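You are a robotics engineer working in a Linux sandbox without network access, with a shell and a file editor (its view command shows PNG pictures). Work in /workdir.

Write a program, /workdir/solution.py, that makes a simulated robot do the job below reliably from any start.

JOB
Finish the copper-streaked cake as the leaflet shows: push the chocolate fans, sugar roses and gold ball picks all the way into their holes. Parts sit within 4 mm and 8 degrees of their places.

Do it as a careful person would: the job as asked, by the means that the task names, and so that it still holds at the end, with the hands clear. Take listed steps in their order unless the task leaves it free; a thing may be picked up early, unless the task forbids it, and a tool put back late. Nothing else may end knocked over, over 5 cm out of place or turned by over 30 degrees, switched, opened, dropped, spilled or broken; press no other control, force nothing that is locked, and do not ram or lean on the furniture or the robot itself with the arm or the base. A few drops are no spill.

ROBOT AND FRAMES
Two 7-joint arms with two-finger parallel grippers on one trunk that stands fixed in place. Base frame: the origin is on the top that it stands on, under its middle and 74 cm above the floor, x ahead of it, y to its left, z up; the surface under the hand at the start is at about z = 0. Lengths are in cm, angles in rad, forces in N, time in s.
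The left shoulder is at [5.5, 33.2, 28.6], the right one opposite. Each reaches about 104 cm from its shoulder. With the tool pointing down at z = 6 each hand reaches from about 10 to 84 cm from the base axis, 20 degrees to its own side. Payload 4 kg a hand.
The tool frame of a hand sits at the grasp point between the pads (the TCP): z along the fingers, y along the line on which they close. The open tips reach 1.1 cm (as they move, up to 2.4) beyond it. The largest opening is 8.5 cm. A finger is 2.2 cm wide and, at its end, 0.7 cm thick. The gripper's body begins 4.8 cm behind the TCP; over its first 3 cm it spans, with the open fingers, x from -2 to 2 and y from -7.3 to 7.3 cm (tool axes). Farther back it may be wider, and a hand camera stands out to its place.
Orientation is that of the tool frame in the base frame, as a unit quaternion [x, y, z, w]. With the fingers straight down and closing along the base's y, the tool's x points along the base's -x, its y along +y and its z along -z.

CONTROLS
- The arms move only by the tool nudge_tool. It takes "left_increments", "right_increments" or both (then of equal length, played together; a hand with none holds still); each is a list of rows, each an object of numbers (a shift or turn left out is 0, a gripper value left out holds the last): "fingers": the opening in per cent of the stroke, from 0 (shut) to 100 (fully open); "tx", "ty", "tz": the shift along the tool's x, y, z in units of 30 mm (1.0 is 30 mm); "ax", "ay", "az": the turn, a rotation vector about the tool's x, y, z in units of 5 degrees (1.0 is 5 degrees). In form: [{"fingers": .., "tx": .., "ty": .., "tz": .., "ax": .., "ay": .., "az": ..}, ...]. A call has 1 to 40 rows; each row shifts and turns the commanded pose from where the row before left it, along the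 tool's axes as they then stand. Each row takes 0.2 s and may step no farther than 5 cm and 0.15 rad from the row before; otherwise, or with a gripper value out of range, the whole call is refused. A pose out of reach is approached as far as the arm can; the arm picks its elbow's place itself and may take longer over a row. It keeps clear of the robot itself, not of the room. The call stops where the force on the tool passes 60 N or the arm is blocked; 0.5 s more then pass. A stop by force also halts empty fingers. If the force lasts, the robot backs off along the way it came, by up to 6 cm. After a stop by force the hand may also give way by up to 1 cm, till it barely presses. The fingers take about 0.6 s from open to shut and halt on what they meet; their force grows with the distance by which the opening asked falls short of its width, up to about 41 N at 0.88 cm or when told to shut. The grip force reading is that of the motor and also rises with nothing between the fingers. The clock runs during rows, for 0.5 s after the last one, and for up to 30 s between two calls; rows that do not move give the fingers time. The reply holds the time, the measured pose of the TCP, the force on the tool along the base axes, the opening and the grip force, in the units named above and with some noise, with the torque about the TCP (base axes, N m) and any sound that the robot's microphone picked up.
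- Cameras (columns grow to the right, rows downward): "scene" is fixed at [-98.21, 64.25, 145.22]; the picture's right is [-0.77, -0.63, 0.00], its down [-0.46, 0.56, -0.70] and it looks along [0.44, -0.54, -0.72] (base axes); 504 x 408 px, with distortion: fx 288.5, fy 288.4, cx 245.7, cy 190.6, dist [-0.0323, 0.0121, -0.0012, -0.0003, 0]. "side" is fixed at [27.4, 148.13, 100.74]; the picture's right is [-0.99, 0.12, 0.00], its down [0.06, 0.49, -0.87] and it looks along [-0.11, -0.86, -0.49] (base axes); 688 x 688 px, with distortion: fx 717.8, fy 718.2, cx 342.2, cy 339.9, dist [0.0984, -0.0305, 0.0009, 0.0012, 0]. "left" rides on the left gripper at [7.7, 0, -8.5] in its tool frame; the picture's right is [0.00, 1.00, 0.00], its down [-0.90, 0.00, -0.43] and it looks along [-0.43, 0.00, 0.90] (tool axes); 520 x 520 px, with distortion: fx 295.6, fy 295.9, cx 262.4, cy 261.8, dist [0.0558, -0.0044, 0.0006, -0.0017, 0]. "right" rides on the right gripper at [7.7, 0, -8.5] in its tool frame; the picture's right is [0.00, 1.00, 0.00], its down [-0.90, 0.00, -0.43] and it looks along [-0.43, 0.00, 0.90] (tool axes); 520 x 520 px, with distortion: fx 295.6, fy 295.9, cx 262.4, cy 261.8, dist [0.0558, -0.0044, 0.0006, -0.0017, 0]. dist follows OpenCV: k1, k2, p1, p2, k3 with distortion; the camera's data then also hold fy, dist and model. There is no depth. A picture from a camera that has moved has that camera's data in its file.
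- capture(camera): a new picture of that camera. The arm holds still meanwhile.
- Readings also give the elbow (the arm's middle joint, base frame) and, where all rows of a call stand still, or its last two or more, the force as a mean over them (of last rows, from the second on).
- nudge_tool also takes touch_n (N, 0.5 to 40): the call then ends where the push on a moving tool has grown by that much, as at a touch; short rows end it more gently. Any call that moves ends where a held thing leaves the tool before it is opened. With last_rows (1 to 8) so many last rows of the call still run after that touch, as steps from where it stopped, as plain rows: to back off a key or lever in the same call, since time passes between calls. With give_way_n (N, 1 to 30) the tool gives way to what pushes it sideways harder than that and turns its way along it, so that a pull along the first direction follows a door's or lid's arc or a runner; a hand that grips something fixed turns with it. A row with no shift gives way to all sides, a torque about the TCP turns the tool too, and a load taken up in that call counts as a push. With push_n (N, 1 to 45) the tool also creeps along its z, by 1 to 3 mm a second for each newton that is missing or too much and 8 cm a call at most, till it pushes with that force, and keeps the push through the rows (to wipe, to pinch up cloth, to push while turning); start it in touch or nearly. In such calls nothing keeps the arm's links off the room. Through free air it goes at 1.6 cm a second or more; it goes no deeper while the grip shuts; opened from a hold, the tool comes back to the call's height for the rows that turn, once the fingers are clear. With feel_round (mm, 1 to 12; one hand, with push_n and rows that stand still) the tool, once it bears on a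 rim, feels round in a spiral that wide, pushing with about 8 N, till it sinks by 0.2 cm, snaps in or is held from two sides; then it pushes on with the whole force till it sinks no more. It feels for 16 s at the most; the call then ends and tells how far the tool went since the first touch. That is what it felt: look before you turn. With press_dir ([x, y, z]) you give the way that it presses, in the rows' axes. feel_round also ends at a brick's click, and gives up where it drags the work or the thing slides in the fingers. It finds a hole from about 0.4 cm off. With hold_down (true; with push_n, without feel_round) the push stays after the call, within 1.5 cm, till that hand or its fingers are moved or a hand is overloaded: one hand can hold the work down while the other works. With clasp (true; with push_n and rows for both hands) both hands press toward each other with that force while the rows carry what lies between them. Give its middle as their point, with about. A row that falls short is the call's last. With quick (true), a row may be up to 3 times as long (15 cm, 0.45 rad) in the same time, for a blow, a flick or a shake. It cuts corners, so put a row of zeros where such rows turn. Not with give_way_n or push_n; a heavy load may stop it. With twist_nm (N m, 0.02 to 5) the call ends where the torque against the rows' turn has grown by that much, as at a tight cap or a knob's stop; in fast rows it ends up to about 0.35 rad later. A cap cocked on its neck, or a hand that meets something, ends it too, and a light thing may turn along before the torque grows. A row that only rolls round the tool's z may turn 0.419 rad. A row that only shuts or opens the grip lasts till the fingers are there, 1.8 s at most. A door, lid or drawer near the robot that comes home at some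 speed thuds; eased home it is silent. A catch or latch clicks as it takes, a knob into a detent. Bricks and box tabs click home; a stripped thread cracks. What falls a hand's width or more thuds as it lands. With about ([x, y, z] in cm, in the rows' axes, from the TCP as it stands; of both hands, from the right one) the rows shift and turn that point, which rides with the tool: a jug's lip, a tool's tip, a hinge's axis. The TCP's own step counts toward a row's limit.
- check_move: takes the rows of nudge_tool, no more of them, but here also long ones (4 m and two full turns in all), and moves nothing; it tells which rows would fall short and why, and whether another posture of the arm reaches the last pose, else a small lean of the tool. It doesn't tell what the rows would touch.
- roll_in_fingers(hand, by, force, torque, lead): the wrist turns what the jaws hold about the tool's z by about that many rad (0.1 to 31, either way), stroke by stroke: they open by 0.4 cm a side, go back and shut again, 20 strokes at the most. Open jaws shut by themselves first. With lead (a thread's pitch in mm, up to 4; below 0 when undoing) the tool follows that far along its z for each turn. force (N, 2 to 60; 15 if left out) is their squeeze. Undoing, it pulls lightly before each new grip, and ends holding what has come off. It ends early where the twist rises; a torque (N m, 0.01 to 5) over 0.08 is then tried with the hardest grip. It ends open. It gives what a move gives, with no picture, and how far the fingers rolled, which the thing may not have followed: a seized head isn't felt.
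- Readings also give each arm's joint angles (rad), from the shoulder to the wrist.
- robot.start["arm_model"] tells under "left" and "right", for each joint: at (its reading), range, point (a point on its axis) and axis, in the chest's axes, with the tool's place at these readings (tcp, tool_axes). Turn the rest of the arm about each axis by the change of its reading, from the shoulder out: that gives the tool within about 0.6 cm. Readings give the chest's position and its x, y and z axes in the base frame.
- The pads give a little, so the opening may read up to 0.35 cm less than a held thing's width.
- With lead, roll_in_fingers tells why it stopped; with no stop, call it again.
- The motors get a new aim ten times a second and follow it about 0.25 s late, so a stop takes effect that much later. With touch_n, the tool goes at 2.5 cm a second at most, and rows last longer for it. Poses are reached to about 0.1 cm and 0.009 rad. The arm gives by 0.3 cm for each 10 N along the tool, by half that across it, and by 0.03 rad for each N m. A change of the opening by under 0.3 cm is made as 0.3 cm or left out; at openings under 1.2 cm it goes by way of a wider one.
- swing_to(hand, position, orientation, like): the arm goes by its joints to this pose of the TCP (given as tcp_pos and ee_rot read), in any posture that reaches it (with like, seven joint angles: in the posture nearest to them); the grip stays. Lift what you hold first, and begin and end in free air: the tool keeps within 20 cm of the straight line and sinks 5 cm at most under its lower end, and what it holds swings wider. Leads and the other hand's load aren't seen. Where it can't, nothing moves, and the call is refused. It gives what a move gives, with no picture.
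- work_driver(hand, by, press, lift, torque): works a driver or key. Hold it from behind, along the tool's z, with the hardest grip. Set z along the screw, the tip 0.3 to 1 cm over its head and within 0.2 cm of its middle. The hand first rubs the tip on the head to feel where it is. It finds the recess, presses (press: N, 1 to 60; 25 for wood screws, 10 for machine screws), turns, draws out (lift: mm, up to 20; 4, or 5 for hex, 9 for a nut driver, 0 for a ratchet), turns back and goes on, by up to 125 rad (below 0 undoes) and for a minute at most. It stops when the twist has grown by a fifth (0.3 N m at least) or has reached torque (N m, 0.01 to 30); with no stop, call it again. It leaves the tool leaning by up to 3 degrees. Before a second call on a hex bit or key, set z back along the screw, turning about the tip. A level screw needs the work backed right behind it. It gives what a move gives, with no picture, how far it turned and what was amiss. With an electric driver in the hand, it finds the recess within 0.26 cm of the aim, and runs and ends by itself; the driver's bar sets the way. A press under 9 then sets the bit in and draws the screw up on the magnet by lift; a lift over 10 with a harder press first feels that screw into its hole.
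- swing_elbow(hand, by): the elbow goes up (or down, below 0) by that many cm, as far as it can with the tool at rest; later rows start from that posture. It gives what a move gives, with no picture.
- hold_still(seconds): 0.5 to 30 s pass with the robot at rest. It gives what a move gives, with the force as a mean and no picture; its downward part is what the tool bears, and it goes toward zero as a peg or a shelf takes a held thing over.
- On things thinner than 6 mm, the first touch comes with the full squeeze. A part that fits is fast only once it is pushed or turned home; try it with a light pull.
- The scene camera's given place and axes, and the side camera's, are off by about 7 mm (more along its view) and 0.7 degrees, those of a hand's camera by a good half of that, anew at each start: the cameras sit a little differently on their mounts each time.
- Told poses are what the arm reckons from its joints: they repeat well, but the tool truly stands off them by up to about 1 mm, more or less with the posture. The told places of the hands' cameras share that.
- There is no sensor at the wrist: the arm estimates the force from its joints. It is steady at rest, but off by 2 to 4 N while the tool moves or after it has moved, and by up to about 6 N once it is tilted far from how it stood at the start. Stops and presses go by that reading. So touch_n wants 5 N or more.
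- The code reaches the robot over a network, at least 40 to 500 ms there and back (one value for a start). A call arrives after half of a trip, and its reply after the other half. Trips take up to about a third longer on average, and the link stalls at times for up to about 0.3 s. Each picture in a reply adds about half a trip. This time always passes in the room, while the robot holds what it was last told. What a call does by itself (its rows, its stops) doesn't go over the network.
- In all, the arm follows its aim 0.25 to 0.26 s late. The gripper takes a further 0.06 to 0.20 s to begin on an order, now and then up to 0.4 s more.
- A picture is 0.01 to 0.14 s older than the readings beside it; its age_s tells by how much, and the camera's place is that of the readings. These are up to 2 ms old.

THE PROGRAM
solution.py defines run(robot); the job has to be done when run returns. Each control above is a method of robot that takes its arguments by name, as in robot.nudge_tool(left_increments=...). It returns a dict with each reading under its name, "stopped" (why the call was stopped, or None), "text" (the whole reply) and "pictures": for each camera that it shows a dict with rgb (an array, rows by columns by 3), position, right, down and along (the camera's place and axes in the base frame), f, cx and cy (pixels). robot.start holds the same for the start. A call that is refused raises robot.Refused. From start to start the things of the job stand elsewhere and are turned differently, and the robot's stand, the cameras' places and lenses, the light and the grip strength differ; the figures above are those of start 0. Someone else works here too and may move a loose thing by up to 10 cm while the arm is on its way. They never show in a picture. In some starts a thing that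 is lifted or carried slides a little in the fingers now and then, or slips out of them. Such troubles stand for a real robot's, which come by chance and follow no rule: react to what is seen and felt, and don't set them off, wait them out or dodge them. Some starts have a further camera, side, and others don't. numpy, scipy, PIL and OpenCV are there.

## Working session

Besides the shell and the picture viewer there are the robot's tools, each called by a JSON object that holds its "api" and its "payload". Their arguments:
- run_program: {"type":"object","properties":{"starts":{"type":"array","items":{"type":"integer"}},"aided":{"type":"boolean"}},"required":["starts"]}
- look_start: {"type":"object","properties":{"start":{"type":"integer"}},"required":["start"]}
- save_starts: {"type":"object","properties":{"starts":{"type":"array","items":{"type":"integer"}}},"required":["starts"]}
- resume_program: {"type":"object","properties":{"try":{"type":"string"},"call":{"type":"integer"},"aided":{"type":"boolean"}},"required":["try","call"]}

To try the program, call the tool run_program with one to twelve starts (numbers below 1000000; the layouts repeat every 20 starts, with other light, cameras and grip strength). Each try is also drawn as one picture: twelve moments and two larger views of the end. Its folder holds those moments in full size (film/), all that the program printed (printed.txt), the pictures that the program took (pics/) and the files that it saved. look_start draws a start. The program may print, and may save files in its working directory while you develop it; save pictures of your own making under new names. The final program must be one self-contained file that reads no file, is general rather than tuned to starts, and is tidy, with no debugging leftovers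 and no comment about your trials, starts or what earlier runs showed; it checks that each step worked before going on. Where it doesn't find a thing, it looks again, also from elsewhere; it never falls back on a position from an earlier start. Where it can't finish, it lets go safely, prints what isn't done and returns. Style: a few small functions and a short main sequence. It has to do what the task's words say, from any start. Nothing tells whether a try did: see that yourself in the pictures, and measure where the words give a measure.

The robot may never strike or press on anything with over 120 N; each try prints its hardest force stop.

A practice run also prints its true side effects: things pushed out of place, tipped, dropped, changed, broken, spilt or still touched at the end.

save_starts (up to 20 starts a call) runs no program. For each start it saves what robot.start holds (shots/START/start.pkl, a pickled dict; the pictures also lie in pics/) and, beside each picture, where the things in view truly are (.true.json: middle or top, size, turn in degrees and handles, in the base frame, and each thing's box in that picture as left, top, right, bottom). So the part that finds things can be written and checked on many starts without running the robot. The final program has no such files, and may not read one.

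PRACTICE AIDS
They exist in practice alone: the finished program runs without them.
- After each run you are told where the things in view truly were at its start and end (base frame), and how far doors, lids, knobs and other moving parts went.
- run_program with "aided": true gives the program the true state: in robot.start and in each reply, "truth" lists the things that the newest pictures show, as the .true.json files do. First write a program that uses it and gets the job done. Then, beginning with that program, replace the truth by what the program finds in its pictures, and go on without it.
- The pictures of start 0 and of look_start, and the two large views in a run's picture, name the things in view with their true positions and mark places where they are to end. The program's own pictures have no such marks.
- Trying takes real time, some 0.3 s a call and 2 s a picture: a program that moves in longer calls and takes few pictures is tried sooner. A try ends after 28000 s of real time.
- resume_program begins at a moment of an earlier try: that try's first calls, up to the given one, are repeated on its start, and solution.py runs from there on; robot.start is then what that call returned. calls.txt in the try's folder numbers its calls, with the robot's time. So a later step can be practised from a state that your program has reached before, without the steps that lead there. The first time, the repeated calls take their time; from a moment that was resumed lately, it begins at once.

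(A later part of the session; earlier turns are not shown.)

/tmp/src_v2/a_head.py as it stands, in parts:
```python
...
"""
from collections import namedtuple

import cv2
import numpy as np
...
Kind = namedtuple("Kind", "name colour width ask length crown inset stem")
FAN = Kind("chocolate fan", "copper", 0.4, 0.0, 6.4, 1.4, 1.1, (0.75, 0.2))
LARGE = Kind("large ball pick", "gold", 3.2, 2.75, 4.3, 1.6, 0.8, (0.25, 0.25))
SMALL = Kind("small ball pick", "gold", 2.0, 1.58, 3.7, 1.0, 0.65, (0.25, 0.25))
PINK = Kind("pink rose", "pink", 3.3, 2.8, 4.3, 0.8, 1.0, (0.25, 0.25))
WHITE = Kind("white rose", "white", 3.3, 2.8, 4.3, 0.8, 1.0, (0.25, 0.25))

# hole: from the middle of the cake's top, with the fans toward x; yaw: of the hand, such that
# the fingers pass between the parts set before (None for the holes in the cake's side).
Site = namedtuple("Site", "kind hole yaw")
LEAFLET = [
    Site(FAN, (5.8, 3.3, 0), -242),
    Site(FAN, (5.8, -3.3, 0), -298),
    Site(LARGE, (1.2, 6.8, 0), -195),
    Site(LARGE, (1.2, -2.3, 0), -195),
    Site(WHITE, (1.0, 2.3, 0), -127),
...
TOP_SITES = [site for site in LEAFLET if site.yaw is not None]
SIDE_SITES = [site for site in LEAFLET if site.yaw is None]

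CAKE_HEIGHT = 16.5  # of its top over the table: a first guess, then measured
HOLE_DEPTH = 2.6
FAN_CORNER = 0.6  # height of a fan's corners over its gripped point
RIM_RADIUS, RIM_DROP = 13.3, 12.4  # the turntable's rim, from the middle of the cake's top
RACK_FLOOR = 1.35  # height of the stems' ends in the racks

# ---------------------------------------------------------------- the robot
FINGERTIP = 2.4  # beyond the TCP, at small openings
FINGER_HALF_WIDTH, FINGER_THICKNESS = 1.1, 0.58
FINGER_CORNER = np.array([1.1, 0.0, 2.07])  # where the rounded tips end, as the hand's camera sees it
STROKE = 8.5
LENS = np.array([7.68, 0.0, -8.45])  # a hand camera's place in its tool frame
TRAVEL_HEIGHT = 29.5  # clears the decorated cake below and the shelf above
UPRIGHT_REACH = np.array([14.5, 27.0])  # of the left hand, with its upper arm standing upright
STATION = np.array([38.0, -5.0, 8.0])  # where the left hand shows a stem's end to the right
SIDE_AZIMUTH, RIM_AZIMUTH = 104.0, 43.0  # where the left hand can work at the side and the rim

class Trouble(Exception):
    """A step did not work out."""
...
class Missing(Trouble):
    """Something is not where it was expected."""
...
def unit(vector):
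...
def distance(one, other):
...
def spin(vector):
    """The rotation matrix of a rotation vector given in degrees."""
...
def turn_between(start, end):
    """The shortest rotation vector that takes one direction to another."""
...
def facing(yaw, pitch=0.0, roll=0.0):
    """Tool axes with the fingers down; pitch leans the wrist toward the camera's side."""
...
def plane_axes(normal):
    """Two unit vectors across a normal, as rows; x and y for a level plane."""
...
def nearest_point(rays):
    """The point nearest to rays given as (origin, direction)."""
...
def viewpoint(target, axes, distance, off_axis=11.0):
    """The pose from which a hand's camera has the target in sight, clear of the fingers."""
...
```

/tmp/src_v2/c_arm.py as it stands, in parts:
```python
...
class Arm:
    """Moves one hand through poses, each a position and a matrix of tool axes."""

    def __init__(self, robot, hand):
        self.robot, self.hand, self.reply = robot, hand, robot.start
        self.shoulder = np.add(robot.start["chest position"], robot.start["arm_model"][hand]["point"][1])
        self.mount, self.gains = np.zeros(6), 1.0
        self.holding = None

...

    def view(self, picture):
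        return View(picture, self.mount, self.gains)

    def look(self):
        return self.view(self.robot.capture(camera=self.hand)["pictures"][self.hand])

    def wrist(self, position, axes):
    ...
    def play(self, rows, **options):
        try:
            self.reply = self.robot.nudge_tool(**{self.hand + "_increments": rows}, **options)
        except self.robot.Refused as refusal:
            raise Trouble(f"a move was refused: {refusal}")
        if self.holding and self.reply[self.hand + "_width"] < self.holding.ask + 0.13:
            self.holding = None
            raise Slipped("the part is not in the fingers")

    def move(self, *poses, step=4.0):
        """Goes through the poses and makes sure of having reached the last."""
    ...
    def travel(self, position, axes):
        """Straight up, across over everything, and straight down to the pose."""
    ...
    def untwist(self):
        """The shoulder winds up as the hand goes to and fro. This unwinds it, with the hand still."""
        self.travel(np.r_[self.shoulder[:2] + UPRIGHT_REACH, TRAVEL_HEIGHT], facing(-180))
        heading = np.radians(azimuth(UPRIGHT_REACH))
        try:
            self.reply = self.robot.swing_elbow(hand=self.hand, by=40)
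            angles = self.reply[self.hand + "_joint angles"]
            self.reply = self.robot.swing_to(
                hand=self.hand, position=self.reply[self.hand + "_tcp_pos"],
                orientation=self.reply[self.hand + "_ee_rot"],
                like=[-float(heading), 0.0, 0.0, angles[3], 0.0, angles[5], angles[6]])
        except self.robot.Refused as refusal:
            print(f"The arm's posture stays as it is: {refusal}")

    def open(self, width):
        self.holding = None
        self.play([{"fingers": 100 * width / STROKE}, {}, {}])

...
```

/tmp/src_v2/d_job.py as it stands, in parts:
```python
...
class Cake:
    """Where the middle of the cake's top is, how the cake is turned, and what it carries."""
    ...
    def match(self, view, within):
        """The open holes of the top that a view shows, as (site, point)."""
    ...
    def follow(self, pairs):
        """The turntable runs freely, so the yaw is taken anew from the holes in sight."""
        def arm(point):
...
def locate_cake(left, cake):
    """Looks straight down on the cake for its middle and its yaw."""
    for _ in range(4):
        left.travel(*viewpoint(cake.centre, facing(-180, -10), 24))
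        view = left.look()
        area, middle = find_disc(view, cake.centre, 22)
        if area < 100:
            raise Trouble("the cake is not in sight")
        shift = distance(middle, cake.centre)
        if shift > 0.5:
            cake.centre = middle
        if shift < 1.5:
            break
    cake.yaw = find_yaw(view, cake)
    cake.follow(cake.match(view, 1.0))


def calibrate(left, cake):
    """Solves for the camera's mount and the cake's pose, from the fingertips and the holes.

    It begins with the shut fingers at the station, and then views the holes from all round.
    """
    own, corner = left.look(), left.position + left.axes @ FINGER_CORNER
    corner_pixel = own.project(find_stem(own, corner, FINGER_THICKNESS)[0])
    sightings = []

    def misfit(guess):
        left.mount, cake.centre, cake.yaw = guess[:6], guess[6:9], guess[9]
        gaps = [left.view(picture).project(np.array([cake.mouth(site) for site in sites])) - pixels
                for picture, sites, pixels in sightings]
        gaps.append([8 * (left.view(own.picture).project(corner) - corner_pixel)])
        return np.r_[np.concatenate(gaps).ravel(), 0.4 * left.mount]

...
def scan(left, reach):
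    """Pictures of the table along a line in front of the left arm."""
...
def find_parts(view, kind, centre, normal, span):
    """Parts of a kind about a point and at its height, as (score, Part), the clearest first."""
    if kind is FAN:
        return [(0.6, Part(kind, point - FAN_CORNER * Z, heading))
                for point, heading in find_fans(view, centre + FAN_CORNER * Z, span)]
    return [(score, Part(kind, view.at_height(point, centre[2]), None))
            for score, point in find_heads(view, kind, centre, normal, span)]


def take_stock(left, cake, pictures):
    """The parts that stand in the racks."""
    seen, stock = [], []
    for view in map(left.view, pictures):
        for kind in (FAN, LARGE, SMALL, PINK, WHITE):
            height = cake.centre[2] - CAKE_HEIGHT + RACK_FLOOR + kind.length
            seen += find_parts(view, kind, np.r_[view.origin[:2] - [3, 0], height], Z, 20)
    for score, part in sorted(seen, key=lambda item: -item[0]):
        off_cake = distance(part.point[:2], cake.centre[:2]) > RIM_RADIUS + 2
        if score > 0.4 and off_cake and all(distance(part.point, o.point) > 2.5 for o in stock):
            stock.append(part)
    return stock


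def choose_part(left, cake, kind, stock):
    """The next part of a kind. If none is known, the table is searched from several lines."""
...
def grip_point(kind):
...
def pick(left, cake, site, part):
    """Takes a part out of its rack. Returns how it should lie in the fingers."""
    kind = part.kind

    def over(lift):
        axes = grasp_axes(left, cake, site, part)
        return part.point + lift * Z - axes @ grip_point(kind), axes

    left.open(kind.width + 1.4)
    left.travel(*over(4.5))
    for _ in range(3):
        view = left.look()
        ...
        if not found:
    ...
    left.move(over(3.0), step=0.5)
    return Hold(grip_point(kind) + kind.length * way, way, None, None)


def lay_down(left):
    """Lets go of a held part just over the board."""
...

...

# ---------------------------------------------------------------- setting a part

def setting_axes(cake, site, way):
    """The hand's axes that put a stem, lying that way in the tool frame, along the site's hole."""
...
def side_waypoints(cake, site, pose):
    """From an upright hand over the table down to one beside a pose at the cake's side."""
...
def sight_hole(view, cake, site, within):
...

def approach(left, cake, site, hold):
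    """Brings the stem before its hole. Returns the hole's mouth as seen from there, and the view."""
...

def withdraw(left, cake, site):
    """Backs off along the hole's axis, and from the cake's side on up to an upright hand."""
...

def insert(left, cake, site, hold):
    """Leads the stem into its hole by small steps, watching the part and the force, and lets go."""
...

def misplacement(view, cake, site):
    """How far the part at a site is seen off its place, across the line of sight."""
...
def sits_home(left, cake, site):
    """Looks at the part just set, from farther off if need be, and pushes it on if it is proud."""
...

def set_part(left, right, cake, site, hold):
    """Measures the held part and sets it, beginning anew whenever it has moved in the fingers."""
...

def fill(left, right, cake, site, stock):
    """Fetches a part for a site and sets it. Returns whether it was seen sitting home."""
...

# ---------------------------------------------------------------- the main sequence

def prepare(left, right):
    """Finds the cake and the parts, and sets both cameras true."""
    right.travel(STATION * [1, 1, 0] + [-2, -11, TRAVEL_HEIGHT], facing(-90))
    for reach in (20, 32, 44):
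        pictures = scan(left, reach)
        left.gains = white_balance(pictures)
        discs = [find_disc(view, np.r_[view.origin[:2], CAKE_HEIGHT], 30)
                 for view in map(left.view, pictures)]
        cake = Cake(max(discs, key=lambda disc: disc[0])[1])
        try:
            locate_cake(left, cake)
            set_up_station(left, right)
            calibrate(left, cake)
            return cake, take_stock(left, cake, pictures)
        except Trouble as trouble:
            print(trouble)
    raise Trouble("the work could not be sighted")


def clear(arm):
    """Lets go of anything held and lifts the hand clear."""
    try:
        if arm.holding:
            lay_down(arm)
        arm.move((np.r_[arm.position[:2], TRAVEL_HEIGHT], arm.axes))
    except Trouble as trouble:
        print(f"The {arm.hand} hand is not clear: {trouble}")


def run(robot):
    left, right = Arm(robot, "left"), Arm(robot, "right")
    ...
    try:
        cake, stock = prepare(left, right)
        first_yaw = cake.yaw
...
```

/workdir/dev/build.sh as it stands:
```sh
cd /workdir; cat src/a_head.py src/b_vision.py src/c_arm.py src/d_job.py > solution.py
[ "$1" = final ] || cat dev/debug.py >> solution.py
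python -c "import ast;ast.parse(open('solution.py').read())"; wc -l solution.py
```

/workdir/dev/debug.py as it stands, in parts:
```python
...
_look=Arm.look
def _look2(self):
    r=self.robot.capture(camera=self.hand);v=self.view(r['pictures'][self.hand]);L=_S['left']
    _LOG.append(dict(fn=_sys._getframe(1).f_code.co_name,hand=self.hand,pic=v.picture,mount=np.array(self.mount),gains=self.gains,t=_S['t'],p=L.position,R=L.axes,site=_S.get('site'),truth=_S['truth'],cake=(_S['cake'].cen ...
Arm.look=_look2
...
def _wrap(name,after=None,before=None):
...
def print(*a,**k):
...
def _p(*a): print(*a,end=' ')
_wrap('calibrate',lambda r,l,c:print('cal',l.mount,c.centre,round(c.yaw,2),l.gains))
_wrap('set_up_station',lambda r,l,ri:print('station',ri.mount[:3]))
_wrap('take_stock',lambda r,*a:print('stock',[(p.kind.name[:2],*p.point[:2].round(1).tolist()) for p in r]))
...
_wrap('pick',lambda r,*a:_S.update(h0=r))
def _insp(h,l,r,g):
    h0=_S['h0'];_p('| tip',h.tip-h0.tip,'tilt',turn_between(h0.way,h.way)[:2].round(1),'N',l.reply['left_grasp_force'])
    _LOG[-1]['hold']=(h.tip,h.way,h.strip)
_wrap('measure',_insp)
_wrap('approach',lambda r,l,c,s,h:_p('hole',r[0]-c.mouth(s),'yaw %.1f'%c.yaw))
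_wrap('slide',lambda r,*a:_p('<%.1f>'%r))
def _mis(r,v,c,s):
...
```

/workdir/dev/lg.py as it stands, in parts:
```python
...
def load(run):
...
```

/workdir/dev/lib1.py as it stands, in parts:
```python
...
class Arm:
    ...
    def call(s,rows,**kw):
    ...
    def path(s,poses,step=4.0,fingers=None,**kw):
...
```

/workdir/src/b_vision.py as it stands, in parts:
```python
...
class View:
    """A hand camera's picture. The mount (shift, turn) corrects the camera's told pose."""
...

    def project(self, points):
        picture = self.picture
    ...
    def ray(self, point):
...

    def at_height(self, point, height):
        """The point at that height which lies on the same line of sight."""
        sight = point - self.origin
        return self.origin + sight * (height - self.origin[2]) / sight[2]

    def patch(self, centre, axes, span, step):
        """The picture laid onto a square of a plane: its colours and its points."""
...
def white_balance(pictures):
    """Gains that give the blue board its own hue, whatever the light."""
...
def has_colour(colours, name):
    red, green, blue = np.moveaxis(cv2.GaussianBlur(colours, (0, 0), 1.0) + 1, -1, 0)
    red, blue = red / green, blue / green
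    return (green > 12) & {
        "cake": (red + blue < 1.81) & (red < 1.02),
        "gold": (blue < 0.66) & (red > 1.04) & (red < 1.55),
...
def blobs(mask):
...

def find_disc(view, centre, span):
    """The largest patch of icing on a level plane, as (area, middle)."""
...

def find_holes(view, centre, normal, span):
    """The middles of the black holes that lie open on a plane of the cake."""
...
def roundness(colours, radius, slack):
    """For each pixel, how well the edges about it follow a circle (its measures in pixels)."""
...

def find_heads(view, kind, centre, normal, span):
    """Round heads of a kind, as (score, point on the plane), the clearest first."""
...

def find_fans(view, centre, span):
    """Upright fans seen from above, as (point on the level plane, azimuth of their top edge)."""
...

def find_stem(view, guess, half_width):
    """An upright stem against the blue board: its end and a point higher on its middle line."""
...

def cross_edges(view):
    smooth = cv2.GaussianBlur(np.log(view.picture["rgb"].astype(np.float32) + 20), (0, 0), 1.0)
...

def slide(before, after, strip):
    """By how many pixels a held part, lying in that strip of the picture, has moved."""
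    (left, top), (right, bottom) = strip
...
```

```bash
cd /workdir; python - <<'E'
import re
s=open('src/a_head.py').read()
s=s.replace('FAN = Kind("chocolate fan", "copper", 0.4, 0.0, 6.4, 1.4, 1.1, (0.75, 0.2))','FAN = Kind("chocolate fan", "copper", 0.4, 0.0, 6.4, 1.4, 1.7, (0.75, 0.2))')
s=s.replace('''CAKE_HEIGHT = 16.5  # of its top over the table: a first guess, then measured
''','''CAKE_WIDTH = 20.0
CAKE_HEIGHT = 16.5  # of its top over the table: a first guess, then measured
''')
s=s.replace('''STATION = np.array([38.0, -5.0, 8.0])  # where the left hand shows a stem's end to the right
''','''STATION = np.array([38.0, -4.0, 8.0])  # where the left hand shows a stem's end to the right
STATION_LEAN = 25.0  # of the stem toward the right camera, so that the fingers do not hide it
''')
open('src/a_head.py','w').write(s)

s=open('src/b_vision.py').read()
s=s.replace('''    def project(self, points):''','''    def seen_from(self, arm):
        """The same view in the frame of that arm's tool."""
        view = copy(self)
        view.origin, view.axes = (self.origin - arm.position) @ arm.axes, arm.axes.T @ self.axes
        return view

    def project(self, points):''')
s=s.replace('''    def at_height(self, point, height):
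        """The point at that height which lies on the same line of sight."""
        sight = point - self.origin
        return self.origin + sight * (height - self.origin[2]) / sight[2]
''','''    def on_plane(self, point, anchor, normal):
        """The point of a plane which lies on the same line of sight."""
        sight = point - self.origin
        return self.origin + sight * ((anchor - self.origin) @ normal) / (sight @ normal)
''')
s=s.replace('''    red, blue = red / green, blue / green
    return (green > 12) & {
        "cake": (red + blue < 1.81) & (red < 1.02),''','''    red, blue = red / green, blue / green
    return (green > 12) & {
        "cake": (red + blue < 1.81) & (red < 1.02) | (green > 243),  # glare bleaches the icing''')
a=s.index('def find_disc');b=s.index('def find_holes')
s=s[:a]+s[b:]
a=s.index('def find_heads');b=s.index('def find_fans')
s=s[:a]+'''def peaks(score, points, centre, span, spacing):
    """The clear peaks of a score about a point, as (score, point), the highest first."""
    tops = (score == ndimage.maximum_filter(score, int(spacing))) & (score > 0.33)
    found = []
    for row, column in np.argwhere(tops & (np.linalg.norm(points - centre, axis=-1) < span)):
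        near = np.s_[row - 3:row + 4, column - 3:column + 4]
        weight = np.maximum(score[near] - 0.93 * score[row, column], 0)
        found.append((score[row, column], np.tensordot(weight, points[near]) / weight.sum()))
    return sorted(found, key=lambda peak: -peak[0])


def find_cake(view, height):
    """The cake's top by its outline, as a list of (score, middle)."""
    step, span, centre = 0.15, 30, np.r_[view.origin[:2], height]
    radius = CAKE_WIDTH / 2 / step
    colours, points = view.patch(centre, plane_axes(Z), span + CAKE_WIDTH / 2, step)
    inside = cv2.blur(np.float32(has_colour(colours, "cake")), (int(1.4 * radius) | 1,) * 2)
    score = roundness(colours, radius, 2) * np.clip(inside / 0.6, 0, 1)
    return peaks(score, points, centre, span, 3 * radius)


def find_heads(view, kind, centre, normal, span):
    """Round heads of a kind, as a list of (score, point on the plane)."""
    step = max(0.05, span / 200)
    radius = (1.5 if kind in (PINK, WHITE) else kind.width / 2) / step
    colours, points = view.patch(centre, plane_axes(normal), span + kind.width, step)
    colour = has_colour(colours, kind.colour).astype(np.float32)
    if kind is WHITE:  # its petals shade each other, so it is darker than the rack
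        light = cv2.GaussianBlur(colours[..., 1], (0, 0), 0.15 / step)
        colour *= light < 0.82 * ndimage.maximum_filter(light, int(3.5 * radius))
    inside = cv2.blur(colour, (int(1.4 * radius) | 1,) * 2) / (0.45 if kind in BALLS else 0.8)
    score = roundness(colours, radius, 0.1 * radius) * np.clip(inside, 0, 1)
    if kind is SMALL:
        score *= cv2.blur(colour, (int(3.6 * radius) | 1,) * 2) < 0.36
    return peaks(score, points, centre, span, 3 * radius)


def find_held_ball(view, kind, guess):
    """The middle of a ball between the pads, in the tool frame, at the same x as the guess."""
    step, span = 0.04, 1.0
    radius = kind.width / 2 / step
    colours, points = view.patch(guess, plane_axes(unit(view.origin - guess)), span + kind.width, step)
    found = peaks(roundness(colours, radius, 2), points, guess, span, 3 * radius)
    if not found:
        raise Trouble("the ball is not seen in the fingers")
    return view.on_plane(found[0][1], guess, X)


'''+s[b:]
a=s.index('def find_stem');b=s.index('def cross_edges')
s=s[:a]+'''def find_stem(view, guess, way, half_width, span=2.6):
    """A colourless stem before a coloured ground: its end, and a point back on its middle line."""
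    step = 0.025
    axes = np.array([unit(np.cross(way, guess - view.origin)), -way])
    colours, points = view.patch(guess, axes, span, step)
    ground = np.median(colours[:20], axis=(0, 1))
    hue = ground - ground.mean()
    pallor = 1 - cv2.GaussianBlur(colours @ hue, (0, 0), 1.5) / max(ground @ hue, 1)
    middle = len(pallor) // 2
    shape = max(blobs(pallor > 0.5), key=lambda blob: blob[:, middle - 20:middle + 20].sum(),
                default=np.ones(pallor.shape, bool))
    first = np.argmax(shape.any(axis=1))
    widths = shape.sum(axis=1) * step / 2
    rows = [row for row in range(first + 10, min(first + 85, len(shape)))
            if 0.5 * half_width < widths[row] < 1.15 * half_width + 0.1]
    if first < 20 or len(rows) < 16:
        raise Trouble("the camera does not make out the stem")
    level = np.median(pallor[rows][shape[rows]])
    cover = np.clip((pallor / level - 0.3) / 0.4, 0, 1) * ndimage.binary_dilation(shape, iterations=4)
    line = np.polyfit(rows, cover[rows] @ np.arange(len(cover)) / cover[rows].sum(axis=1), 1)
    end = np.argmax(cover.max(axis=1) > 0.5) - 0.5
    return [points[0, 0] + step * np.array([np.polyval(line, row), row]) @ axes for row in (end, end + 60)]


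'''+s[b:]
open('src/b_vision.py','w').write(s)
s=open('src/a_head.py').read()
s=s.replace("from collections import namedtuple\n","from collections import namedtuple\nfrom copy import copy\n")
s=s.replace('''
# hole: from the middle''','''BALLS = (LARGE, SMALL)

# hole: from the middle''')
open('src/a_head.py','w').write(s)
E
cat > /tmp/t6.py <<'E'
exec(open('/workdir/dev/lg.py').read())
import os
ns={};exec(open('/tmp/src_v2/a_head.py').read()+open('/tmp/src_v2/b_vision.py').read(),ns);old=ns['find_stem'];S=ns['STATION']
for run in sorted(os.listdir('runs')):
    if not os.path.exists(f'runs/{run}/log.pkl') or run<'012':continue
    L=load(run);D={};fail=[0,0,0];g=None;k=0
    for e in L:
        if e['fn']=='set_up_station': g=white_balance([e['pic']])
        if e['fn']=='calibrate' and e['p'][2]<12:
            c=e['p']+e['R']@FINGER_CORNER
            try:o=old(e['view'],c,FINGER_THICKNESS)[0]
            except Exception: o=c*np.nan
            print('   landmark',find_stem(e['view'],c,-Z,FINGER_THICKNESS)[0]-o)
        if e['hand']=='right':
            if e['fn']=='set_up_station': hw=1.1;key='tips'
            else:
                kd=LEAFLET[e['site']].kind;hw=kd.stem[0] if abs(e['R'][0,0])>0.7 else kd.stem[1];key='fan%.1f'%hw if kd is FAN else 'pick'
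            try:o=np.array(old(e['view'],S,hw))
            except Exception:o=None
            try:n=np.array(find_stem(View(e['pic'],e['mount'],g),S,-Z,hw))
            except Trouble:n=None
            if o is None or n is None: fail[(o is None)+2*(n is None)-1]+=1;continue
            D.setdefault(key,[]).append(np.r_[(n-o)[0,[0,2]],np.degrees(((n[1]-n[0])-(o[1]-o[0]))[0]/1.5)])
    print(run,g,'fail old/new/both',fail,*[f'{k} {np.mean(v,0)} sd {np.std(v,0)}' for k,v in D.items()])
E
python /tmp/t6.py
```

```text
012_start10 [0.98 1.   1.06] fail old/new/both [0, 0, 0] tips [ 0.01  0.   -0.23] sd [0. 0. 0.] fan0.2 [-0.   -0.01 -0.  ] sd [0.   0.01 0.07] fan0.8 [ 0.    0.   -0.04] sd [0. 0. 0.] pick [ 0.   -0.   -0.02] sd [0.   0.01 0.18]
012_start11 [1.02 1.   0.99] fail old/new/both [1, 0, 1] tips [ 0.01 -0.02 -0.26] sd [0. 0. 0.] fan0.2 [ 0.    0.   -0.03] sd [0.   0.   0.01] fan0.8 [ 0.    0.   -0.09] sd [0.   0.   0.01] pick [ 0.   -0.   -0.07] sd [0.01 0.01 0.41]
012_start7 [0.98 1.   1.08] fail old/new/both [0, 0, 0] tips [0.   0.   0.05] sd [0. 0. 0.] fan0.2 [-0.   -0.01  0.12] sd [0.   0.01 0.08] fan0.8 [-0.01  0.    0.22] sd [0.   0.   0.06] pick [ 0.   -0.    0.07] sd [0.01 0.   0.28]
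012_start9 [0.98 1.   1.02] fail old/new/both [3, 0, 3] tips [ 0.01  0.   -0.25] sd [0. 0. 0.] fan0.2 [-0.    0.    0.03] sd [0.   0.   0.04] fan0.8 [ 0.    0.01 -0.05] sd [0.   0.01 0.  ] pick [ 0.    0.   -0.09] sd [0.01 0.01 0.46]
014_start10 [0.98 1.   1.06] fail old/new/both [0, 0, 0] tips [ 0.01  0.   -0.22] sd [0. 0. 0.] fan0.2 [-0.   -0.01  0.02] sd [0.   0.01 0.06] fan0.8 [-0.    0.    0.08] sd [0. 0. 0.] pick [ 0.   -0.    0.03] sd [0.   0.01 0.17]
014_start12 [1.02 1.   0.99] fail old/new/both [0, 0, 0] tips [ 0.    0.   -0.15] sd [0. 0. 0.] fan0.2 [ 0.   -0.01 -0.03] sd [0.   0.01 0.07] fan0.8 [ 0.    0.   -0.18] sd [0.   0.   0.06] pick [-0.   -0.   -0.01] sd [0.   0.01 0.16]
   landmark [-0.   -0.06  0.  ]
016_start12 [1.02 1.   0.98] fail old/new/both [0, 0, 0] tips [-0.    0.    0.06] sd [0. 0. 0.] fan0.2 [-0.    0.    0.03] sd [0.   0.   0.05] fan0.8 [ 0.01  0.   -0.19] sd [0.   0.   0.04] pick [-0.   -0.    0.01] sd [0.   0.01 0.1 ]
   landmark [-0.    0.04  0.  ]
016_start13 [1.  1.  1.1] fail old/new/both [0, 0, 0] tips [0.   0.03 0.02] sd [0. 0. 0.] fan0.2 [-0.   -0.02 -0.01] sd [0.   0.01 0.07] fan0.8 [-0.    0.    0.03] sd [0.   0.   0.04] pick [ 0.   -0.   -0.04] sd [0.   0.01 0.13]
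   landmark [nan nan nan]
   landmark [nan nan nan]
   landmark [nan nan nan]
016_start14 [0.97 1.   1.07] fail old/new/both [0, 0, 0] tips [ 0.01  0.02 -0.31] sd [0.   0.01 0.1 ]
   landmark [ 0.   -0.02  0.  ]
016_start15 [1.1  1.   0.97] fail old/new/both [0, 0, 0] tips [-0.   -0.02 -0.05] sd [0. 0. 0.] fan0.2 [-0.    0.    0.09] sd [0.   0.   0.05] fan0.8 [0. 0. 0.] sd [0.   0.   0.04] pick [-0.01  0.   -0.01] sd [0.   0.   0.24]
   landmark [-0.    0.02  0.  ]
016_start16 [0.98 1.   1.03] fail old/new/both [0, 0, 10] tips [ 0.   0.  -0.1] sd [0. 0. 0.] fan0.2 [-0.   -0.02  0.03] sd [0.   0.   0.02] fan0.8 [ 0.    0.   -0.03] sd [0.   0.   0.01] pick [ 0.  -0.  -0.1] sd [0.   0.01 0.21]
   landmark [0. 0. 0.]
016_start17 [1.02 1.   1.03] fail old/new/both [6, 0, 5] tips [ 0.    0.   -0.16] sd [0. 0. 0.] fan0.2 [-0.  0. -0.] sd [0.   0.   0.08] fan0.8 [ 0.   -0.01 -0.04] sd [0.   0.01 0.05] pick [ 0.   -0.   -0.09] sd [0.01 0.   0.32]
```

```bash
cd /workdir; python - <<'E'
s=open('src/a_head.py').read()
a=s.index('STATION = ');b=s.index('SIDE_AZIMUTH')
s=s[:a]+'''STATION_LEAN = 25.0  # of a stem toward the right camera, so that the fingers do not hide it
'''+s[b:]
s=s.replace('''RACK_FLOOR = 1.35  # height of the stems' ends in the racks
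''','''RACK_FLOOR = -15.15  # height of the stems' ends in the racks, from the cake's top
STATION = (9.0, -34.0, -8.5)  # from there too: free air over the bare board, right of the cake
LAY_BY = (10.0, 27.0, -15.2)  # and just over the bare board, left of the cake
''')
open('src/a_head.py','w').write(s)

s=open('src/b_vision.py').read()
s=s.replace('''    middle = len(pallor) // 2
    shape = max(blobs(pallor > 0.5), key=lambda blob: blob[:, middle - 20:middle + 20].sum(),
                default=np.ones(pallor.shape, bool))
''','''    band = np.s_[:, len(pallor) // 2 - 20:len(pallor) // 2 + 20]
    shape = max(blobs(pallor > 0.5), key=lambda blob: blob[band].sum(), default=pallor > 0.5)
''')
open('src/b_vision.py','w').write(s)

s=open('src/c_arm.py').read()
s=s.replace('''    def __init__(self, robot, hand):
        self.robot, self.hand, self.reply = robot, hand, robot.start
''','''    reply = None  # the robot's latest, which holds the readings of both arms

    def __init__(self, robot, hand):
        self.robot, self.hand, Arm.reply = robot, hand, robot.start
''')
s=s.replace('''    def view(self, picture):''','''    def call(self, control, **arguments):
        try:
            Arm.reply = control(**arguments)
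        except self.robot.Refused as refusal:
            raise Trouble(f"a call was refused: {refusal}")

    def view(self, picture):''')
s=s.replace('''        return self.view(self.robot.capture(camera=self.hand)["pictures"][self.hand])
''','''        self.call(self.robot.capture, camera=self.hand)
        return self.view(self.reply["pictures"][self.hand])
''')
s=s.replace('''        try:
            self.reply = self.robot.nudge_tool(**{self.hand + "_increments": rows}, **options)
        except self.robot.Refused as refusal:
            raise Trouble(f"a move was refused: {refusal}")
''','''        self.call(self.robot.nudge_tool, **{self.hand + "_increments": rows}, **options)
''')
a=s.index('        try:\n            self.reply = self.robot.swing_elbow');b=s.index('    def open(')
s=s[:a]+'''        try:
            self.call(self.robot.swing_elbow, hand=self.hand, by=40)
            angles = self.reply[self.hand + "_joint angles"]
            self.call(self.robot.swing_to, hand=self.hand,
                      position=self.reply[self.hand + "_tcp_pos"],
                      orientation=self.reply[self.hand + "_ee_rot"],
                      like=[-float(heading), 0.0, 0.0, angles[3], 0.0, angles[5], angles[6]])
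        except Trouble as trouble:
            print(f"The arm's posture stays as it is: {trouble}")

'''+s[b:]
s=s.rstrip('\n')+'\n\n\n'
open('src/c_arm.py','w').write(s)

s=open('src/d_job.py').read().lstrip('\n')
s=s.replace('''        area, middle = find_disc(view, cake.centre, 22)
        if area < 100:
            raise Trouble("the cake is not in sight")
        shift = distance(middle, cake.centre)
''','''        found = find_cake(view, cake.centre[2])
        if not found:
            raise Trouble("the cake is not in sight")
        middle = found[0][1]
        shift = distance(middle, cake.centre)
''')
s=s.replace('''    It begins with the shut fingers at the station, and then views the holes from all round.
    """
    own, corner = left.look(), left.position + left.axes @ FINGER_CORNER
    corner_pixel = own.project(find_stem(own, corner, FINGER_THICKNESS)[0])
''','''    It views the shut fingers over the bare board, and then the holes from all round.
    """
    left.open(0)
    left.travel(cake.centre + STATION + FINGERTIP * Z, facing(-180))
    own = left.look()
    corner = left.position + left.axes @ FINGER_CORNER
    corner_pixel = own.project(find_stem(own, corner, -Z, FINGER_THICKNESS)[0])
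''')
s=s.replace("view.at_height(point, centre[2])","view.on_plane(point, centre, Z)")
s=s.replace("height = cake.centre[2] - CAKE_HEIGHT + RACK_FLOOR + kind.length","height = cake.centre[2] + RACK_FLOOR + kind.length")
s=s.replace("return Hold(grip_point(kind) + kind.length * way, way, None, None)","return Hold(kind, grip_point(kind) + kind.length * way, way, None)")
a=s.index('def lay_down');b=s.index('# ---------------------------------------------------------------- setting a part')
s=s[:a]+'''def lay_down(left, cake):
    """Lets go of a held part just over the board."""
    reach = grip_point(left.holding) + left.holding.length * Z
    left.travel(cake.centre + LAY_BY + reach, facing(-180))
    left.open(STROKE / 2)


# ---------------------------------------------------------------- measuring a held part

class Hold(namedtuple("Hold", "kind tip way view")):
    """The stem's end and direction, and the left camera's view of the part, in the tool frame."""

    @property
    def head(self):
        return self.tip - self.kind.length * self.way

    def slide(self, view):
        """By how many pixels the part has moved in a later view."""
        top, middle = self.view.project(np.array([self.tip, self.head]))
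        radius = max(self.kind.width / 2, self.kind.crown) * view.picture["f"] / distance(self.head, LENS)
        half = 4 if self.kind is FAN else 0.7 * radius
        strip = [middle[0] - half, top[1] - 4], [middle[0] + half + 1, middle[1] + radius + 4]
        return picture_shift(self.view, view, np.round(strip).astype(int))

    def check(self, view, pixels):
        if self.slide(view) > pixels:
            raise Trouble("the part has slid in the fingers")


class Station:
    """A spot in free air where the right camera measures what the left hand shows it."""

    def __init__(self, left, right, spot):
        """Points the right camera at the spot and sets it true on the left fingertips."""
        self.left, self.right, self.spot = left, right, spot
        position, axes = viewpoint(spot, facing(-90, -70), 15, off_axis=15)
        right.mount = np.zeros(6)
        right.travel(position + 12 * Z, axes)
        right.move((position, axes))
        left.open(0)
        left.travel(*self.show(FINGERTIP * Z, Z, -180))
        right.gains = white_balance([right.look().picture])
        view = right.look().seen_from(left)
        edge = np.array([0, np.sign(view.origin[1]) * FINGER_THICKNESS, FINGERTIP])
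        origin, sight = view.ray(find_stem(view, edge, Z, FINGER_HALF_WIDTH)[0])
        right.mount[:3] += view.axes.T @ (edge - origin - sight * (sight @ (edge - origin)))

    def show(self, point, way, yaw):
        """The pose that has a point of the tool frame at the spot, with that way leaning down."""
        axes = spin(-STATION_LEAN * X) @ facing(yaw) @ spin(turn_between(way, Z))
        return self.spot - axes @ point, axes

    def sight(self, guess, half_width):
        """In the left tool's frame: the ray to the stem's end, and the normal of the stem's plane."""
        view = self.right.look().seen_from(self.left)
        end, upper = find_stem(view, guess.tip, guess.way, half_width)
        return *view.ray(end), unit(np.cross(end - view.origin, upper - view.origin))

    def measure(self, guess):
        """Shows the held part from two sides, to find how its stem lies."""
        left, (along_x, along_y) = self.left, guess.kind.stem
        left.travel(*self.show(guess.tip, guess.way, -90))
        first_eye, _, first_normal = self.sight(guess, along_y)
        left.move(self.show(guess.tip, guess.way, -180))
        view = left.look().seen_from(left)
        eye, sight, normal = self.sight(guess, along_x)
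        tip = eye + sight * (first_normal @ (first_eye - eye)) / (first_normal @ sight)
        way = unit(np.cross(first_normal, normal))
        return Hold(guess.kind, tip, way * np.sign(way @ guess.way), view)


def follow_ball(hold, view, with_stem):
    """The hold after a ball has run along the pads. Its stem, where it shows, gives its swing."""
    length = hold.kind.length
    now, before = (find_held_ball(v, hold.kind, hold.head) for v in (view, hold.view))
    head, way = hold.head + (now - before) * Z, hold.way
    if with_stem:
        end, _ = find_stem(view, head + length * way, way, hold.kind.stem[1], span=1.6)
        eye, sight = view.ray(end - 0.12 * way)  # glare makes a lit stem look longer
        across = eye + sight * (sight @ (head - eye)) - head
        way = unit(across + sight * np.sqrt(max(length ** 2 - across @ across, 0)))
    return Hold(hold.kind, head + length * way, way, view)


'''+s[b:]
a=s.index('def approach');b=s.index('def withdraw')
s=s[:a]+'''def stem_pose(cake, site, hold, point):
    """The pose that has the stem's end at a point, lined up with the site's hole."""
    axes = setting_axes(cake, site, hold.way)
    return point - axes @ hold.tip, axes


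def hover(cake, site, hold):
    """The pose with the stem before its hole, but a little aside so as not to hide it."""
    position, axes = stem_pose(cake, site, hold, cake.mouth(site) + 2.6 * cake.normal(site))
    return position - (site.kind.stem[0] + 0.2) * axes[:, 0], axes


def approach(left, cake, site, hold):
    """Brings the stem before its hole. Returns the hole's mouth as seen from there."""
    if site in TOP_SITES:
        left.travel(*hover(cake, site, hold))
        view = left.look()
        cake.follow(cake.match(view, 1.2))
        return sight_hole(view, cake, site, 0.5)
    above, beside = side_waypoints(cake, site, hover(cake, site, hold))
    left.untwist()
    left.travel(*above)
    left.move(beside)
    view = left.look()
    mouth = sight_hole(view, cake, site, 1.8)
    first_ray = view.ray(mouth)
    cake.follow([(site, mouth)])
    left.move(hover(cake, site, hold))
    view = left.look()
    mouth = nearest_point([first_ray, view.ray(sight_hole(view, cake, site, 0.6))])
    cake.follow([(site, mouth)])
    return mouth


def line_up(left, cake, site, hold, mouth):
    """Brings the stem's end up to the mouth, and follows a ball that slides meanwhile."""
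    for _ in range(4):
        view = left.look().seen_from(left)
        if site.kind in BALLS and hold.slide(view) > 0.8:
            hold = follow_ball(hold, view, with_stem=site in SIDE_SITES)
        hold.check(view, 0.8)
        for gap in (1.2, 0.4):
            left.move(stem_pose(cake, site, hold, mouth + gap * cake.normal(site)), step=0.35)
        if hold.slide(left.look()) <= 0.8:
            return hold
        left.move(hover(cake, site, hold), step=1.0)
    raise Trouble("the part keeps sliding in the fingers")


'''+s[b:]
a=s.index('def insert');b=s.index('def misplacement')
s=s[:a]+'''def insert(left, cake, site, hold, mouth):
    """Leads the stem into its hole by small steps, watching the part and the force, and lets go."""
    normal = cake.normal(site)
    fingertips = np.array([[side * FINGER_HALF_WIDTH, 0, FINGERTIP] for side in (-1, 1)])
    deepest = min(HOLE_DEPTH, ((hold.tip - fingertips) @ hold.way).min()) - 0.05
    free = left.force @ normal

    def advance(*depths, limit=np.inf):
        for depth in sorted({min(depth, deepest) for depth in depths}):
            left.move(stem_pose(cake, site, hold, mouth - depth * normal), step=0.35)
            if left.force @ normal > free + limit:
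                raise Trouble("the stem meets resistance")

    advance(0.1, 0.4, 0.7, limit=3.5)
    hold.check(left.look(), 2.5)
    advance(1.0, 1.3, 1.7, 2.1, limit=5)
    advance(deepest)
    hold.check(left.look(), 6.0)
    left.open(site.kind.width + 0.45)
    left.move((left.position + 4 * normal, left.axes), step=1.0)


'''+s[b:]
a=s.index('def set_part');b=s.index('# ---------------------------------------------------------------- the main')
s=s[:a]+'''def set_part(left, station, cake, site, hold):
    """Measures the held part and sets it, beginning anew whenever a step goes amiss."""
    for _ in range(7):
        try:
            hold = station.measure(hold)
            try:
                mouth = approach(left, cake, site, hold)
                hold = line_up(left, cake, site, hold, mouth)
                insert(left, cake, site, hold, mouth)
                cake.filled.append(site)
                return sits_home(left, cake, site)
            finally:
                withdraw(left, cake, site)
        except Trouble as trouble:
            if not left.holding:
                raise
            print(f"{site.kind.name}: {trouble}; trying again")
            if isinstance(trouble, Missing):
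                locate_cake(left, cake)
    lay_down(left, cake)
    return False


def fill(left, station, cake, site, stock):
    """Fetches a part for a site and sets it. Returns whether it was seen sitting home."""
    for _ in range(6):
        try:
            part = choose_part(left, cake, site.kind, stock)
            hold = pick(left, cake, site, part)
            stock[:] = [other for other in stock if other is not part]
            return set_part(left, station, cake, site, hold)
        except Trouble as trouble:
            print(f"{site.kind.name}: {trouble}")
            if left.holding:
                lay_down(left, cake)
            if site in cake.filled or isinstance(trouble, Lacking):
                break
            if isinstance(trouble, Missing):
                stock.clear()
    return False


'''+s[b:]
a=s.index('def prepare');b=s.index('def run(')
s=s[:a]+'''def prepare(left, right):
    """Finds the cake and the parts, and sets both cameras true."""
    right.travel(RIGHT_ASIDE, facing(-90))
    for reach in (20, 32, 44):
        try:
            pictures = scan(left, reach)
            left.gains = white_balance(pictures)
            found = [top for p in pictures for top in find_cake(left.view(p), CAKE_HEIGHT)]
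            if not found:
                raise Missing("the cake is not in sight")
            cake = Cake(max(found, key=lambda top: top[0])[1])
            locate_cake(left, cake)
            calibrate(left, cake)
            station = Station(left, right, cake.centre + STATION)
            return cake, station, take_stock(left, cake, pictures)
        except Trouble as trouble:
            print(trouble)
    raise Trouble("the work could not be sighted")


def clear(arm):
    try:
        arm.move((np.r_[arm.position[:2], TRAVEL_HEIGHT], arm.axes))
    except Trouble as trouble:
        print(f"The {arm.hand} hand is not clear: {trouble}")


'''+s[b:]
s=s.replace("cake, stock = prepare(left, right)","cake, station, stock = prepare(left, right)").replace("fill(left, right, cake","fill(left, station, cake")
open('src/d_job.py','w').write(s)
s=open('src/b_vision.py').read()
s=s.replace('''def slide(before, after, strip):
    """By how many pixels a held part, lying in that strip of the picture, has moved."""''','''def picture_shift(before, after, strip):
    """By how many pixels the contents of a strip, given by two corners, have moved up or down."""''')
open('src/b_vision.py','w').write(s)
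s=open('src/a_head.py').read()
s=s.replace("STATION_LEAN =","RIGHT_ASIDE = np.array([36.0, -16.0, TRAVEL_HEIGHT])  # out of the left hand's way\nSTATION_LEAN =")
open('src/a_head.py','w').write(s)

s=open('dev/debug.py').read()
s=s.replace("r=self.robot.capture(camera=self.hand);v=self.view(r['pictures'][self.hand]);L=_S['left']","L=_S['left'];p0=L.position;v=_look(self)")
s=s.replace("t=_S['t'],p=L.position","t=_S['t'],p0=p0,p=L.position")
s=s.replace("_wrap('set_up_station',lambda r,l,ri:print('station',ri.mount[:3]))","""def _wrapm(c,name,after):
    f=getattr(c,name)
    def g(*a,**k):
        r=f(*a,**k);after(r,*a);return r
    setattr(c,name,g)
_wrapm(Station,'__init__',lambda r,s,l,ri,sp:print('station',ri.mount[:3],ri.gains))""")
s=s.replace("def _insp(h,l,r,g):\n    h0","def _insp(h,st,g):\n    l=st.left;h0").replace("(h.tip,h.way,h.strip)","(h.tip,h.way)")
s=s.replace("_wrap('measure',_insp)","_wrapm(Station,'measure',_insp)\n_wrap('follow_ball',lambda h,g,*a:_p('FOLLOW',h.tip-g.tip,'tilt',turn_between(g.way,h.way)[:2].round(1)))")
s=s.replace("_p('hole',r[0]-c.mouth(s)","_p('hole',r-c.mouth(s)").replace("_wrap('slide',","_wrap('picture_shift',")
open('dev/debug.py','w').write(s)
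E
sh dev/build.sh; python -m pyflakes solution.py 2>/dev/null | head; python - <<'E'
exec(open('/workdir/dev/lg.py').read())
print(spin(-25*X)@facing(-180)@Z)
E
```

```text
1067 solution.py
[ 0.   -0.42 -0.91]
```

```bash
cd /workdir; python - <<'E'
s=open('src/d_job.py').read()
s=s.replace('''            calibrate(left, cake)
            station = Station(left, right, cake.centre + STATION)
''','''            station = Station(left, right, cake.centre + STATION)
            calibrate(left, cake)
''')
s=s.replace('''    It views the shut fingers over the bare board, and then the holes from all round.
    """
    left.open(0)
    left.travel(cake.centre + STATION + FINGERTIP * Z, facing(-180))
''','''    It begins with the shut fingers at the station, and then views the holes from all round.
    """
    left.move((cake.centre + STATION + FINGERTIP * Z, facing(-180)))
''')
open('src/d_job.py','w').write(s)
E
sh dev/build.sh
```

```text
1066 solution.py
```

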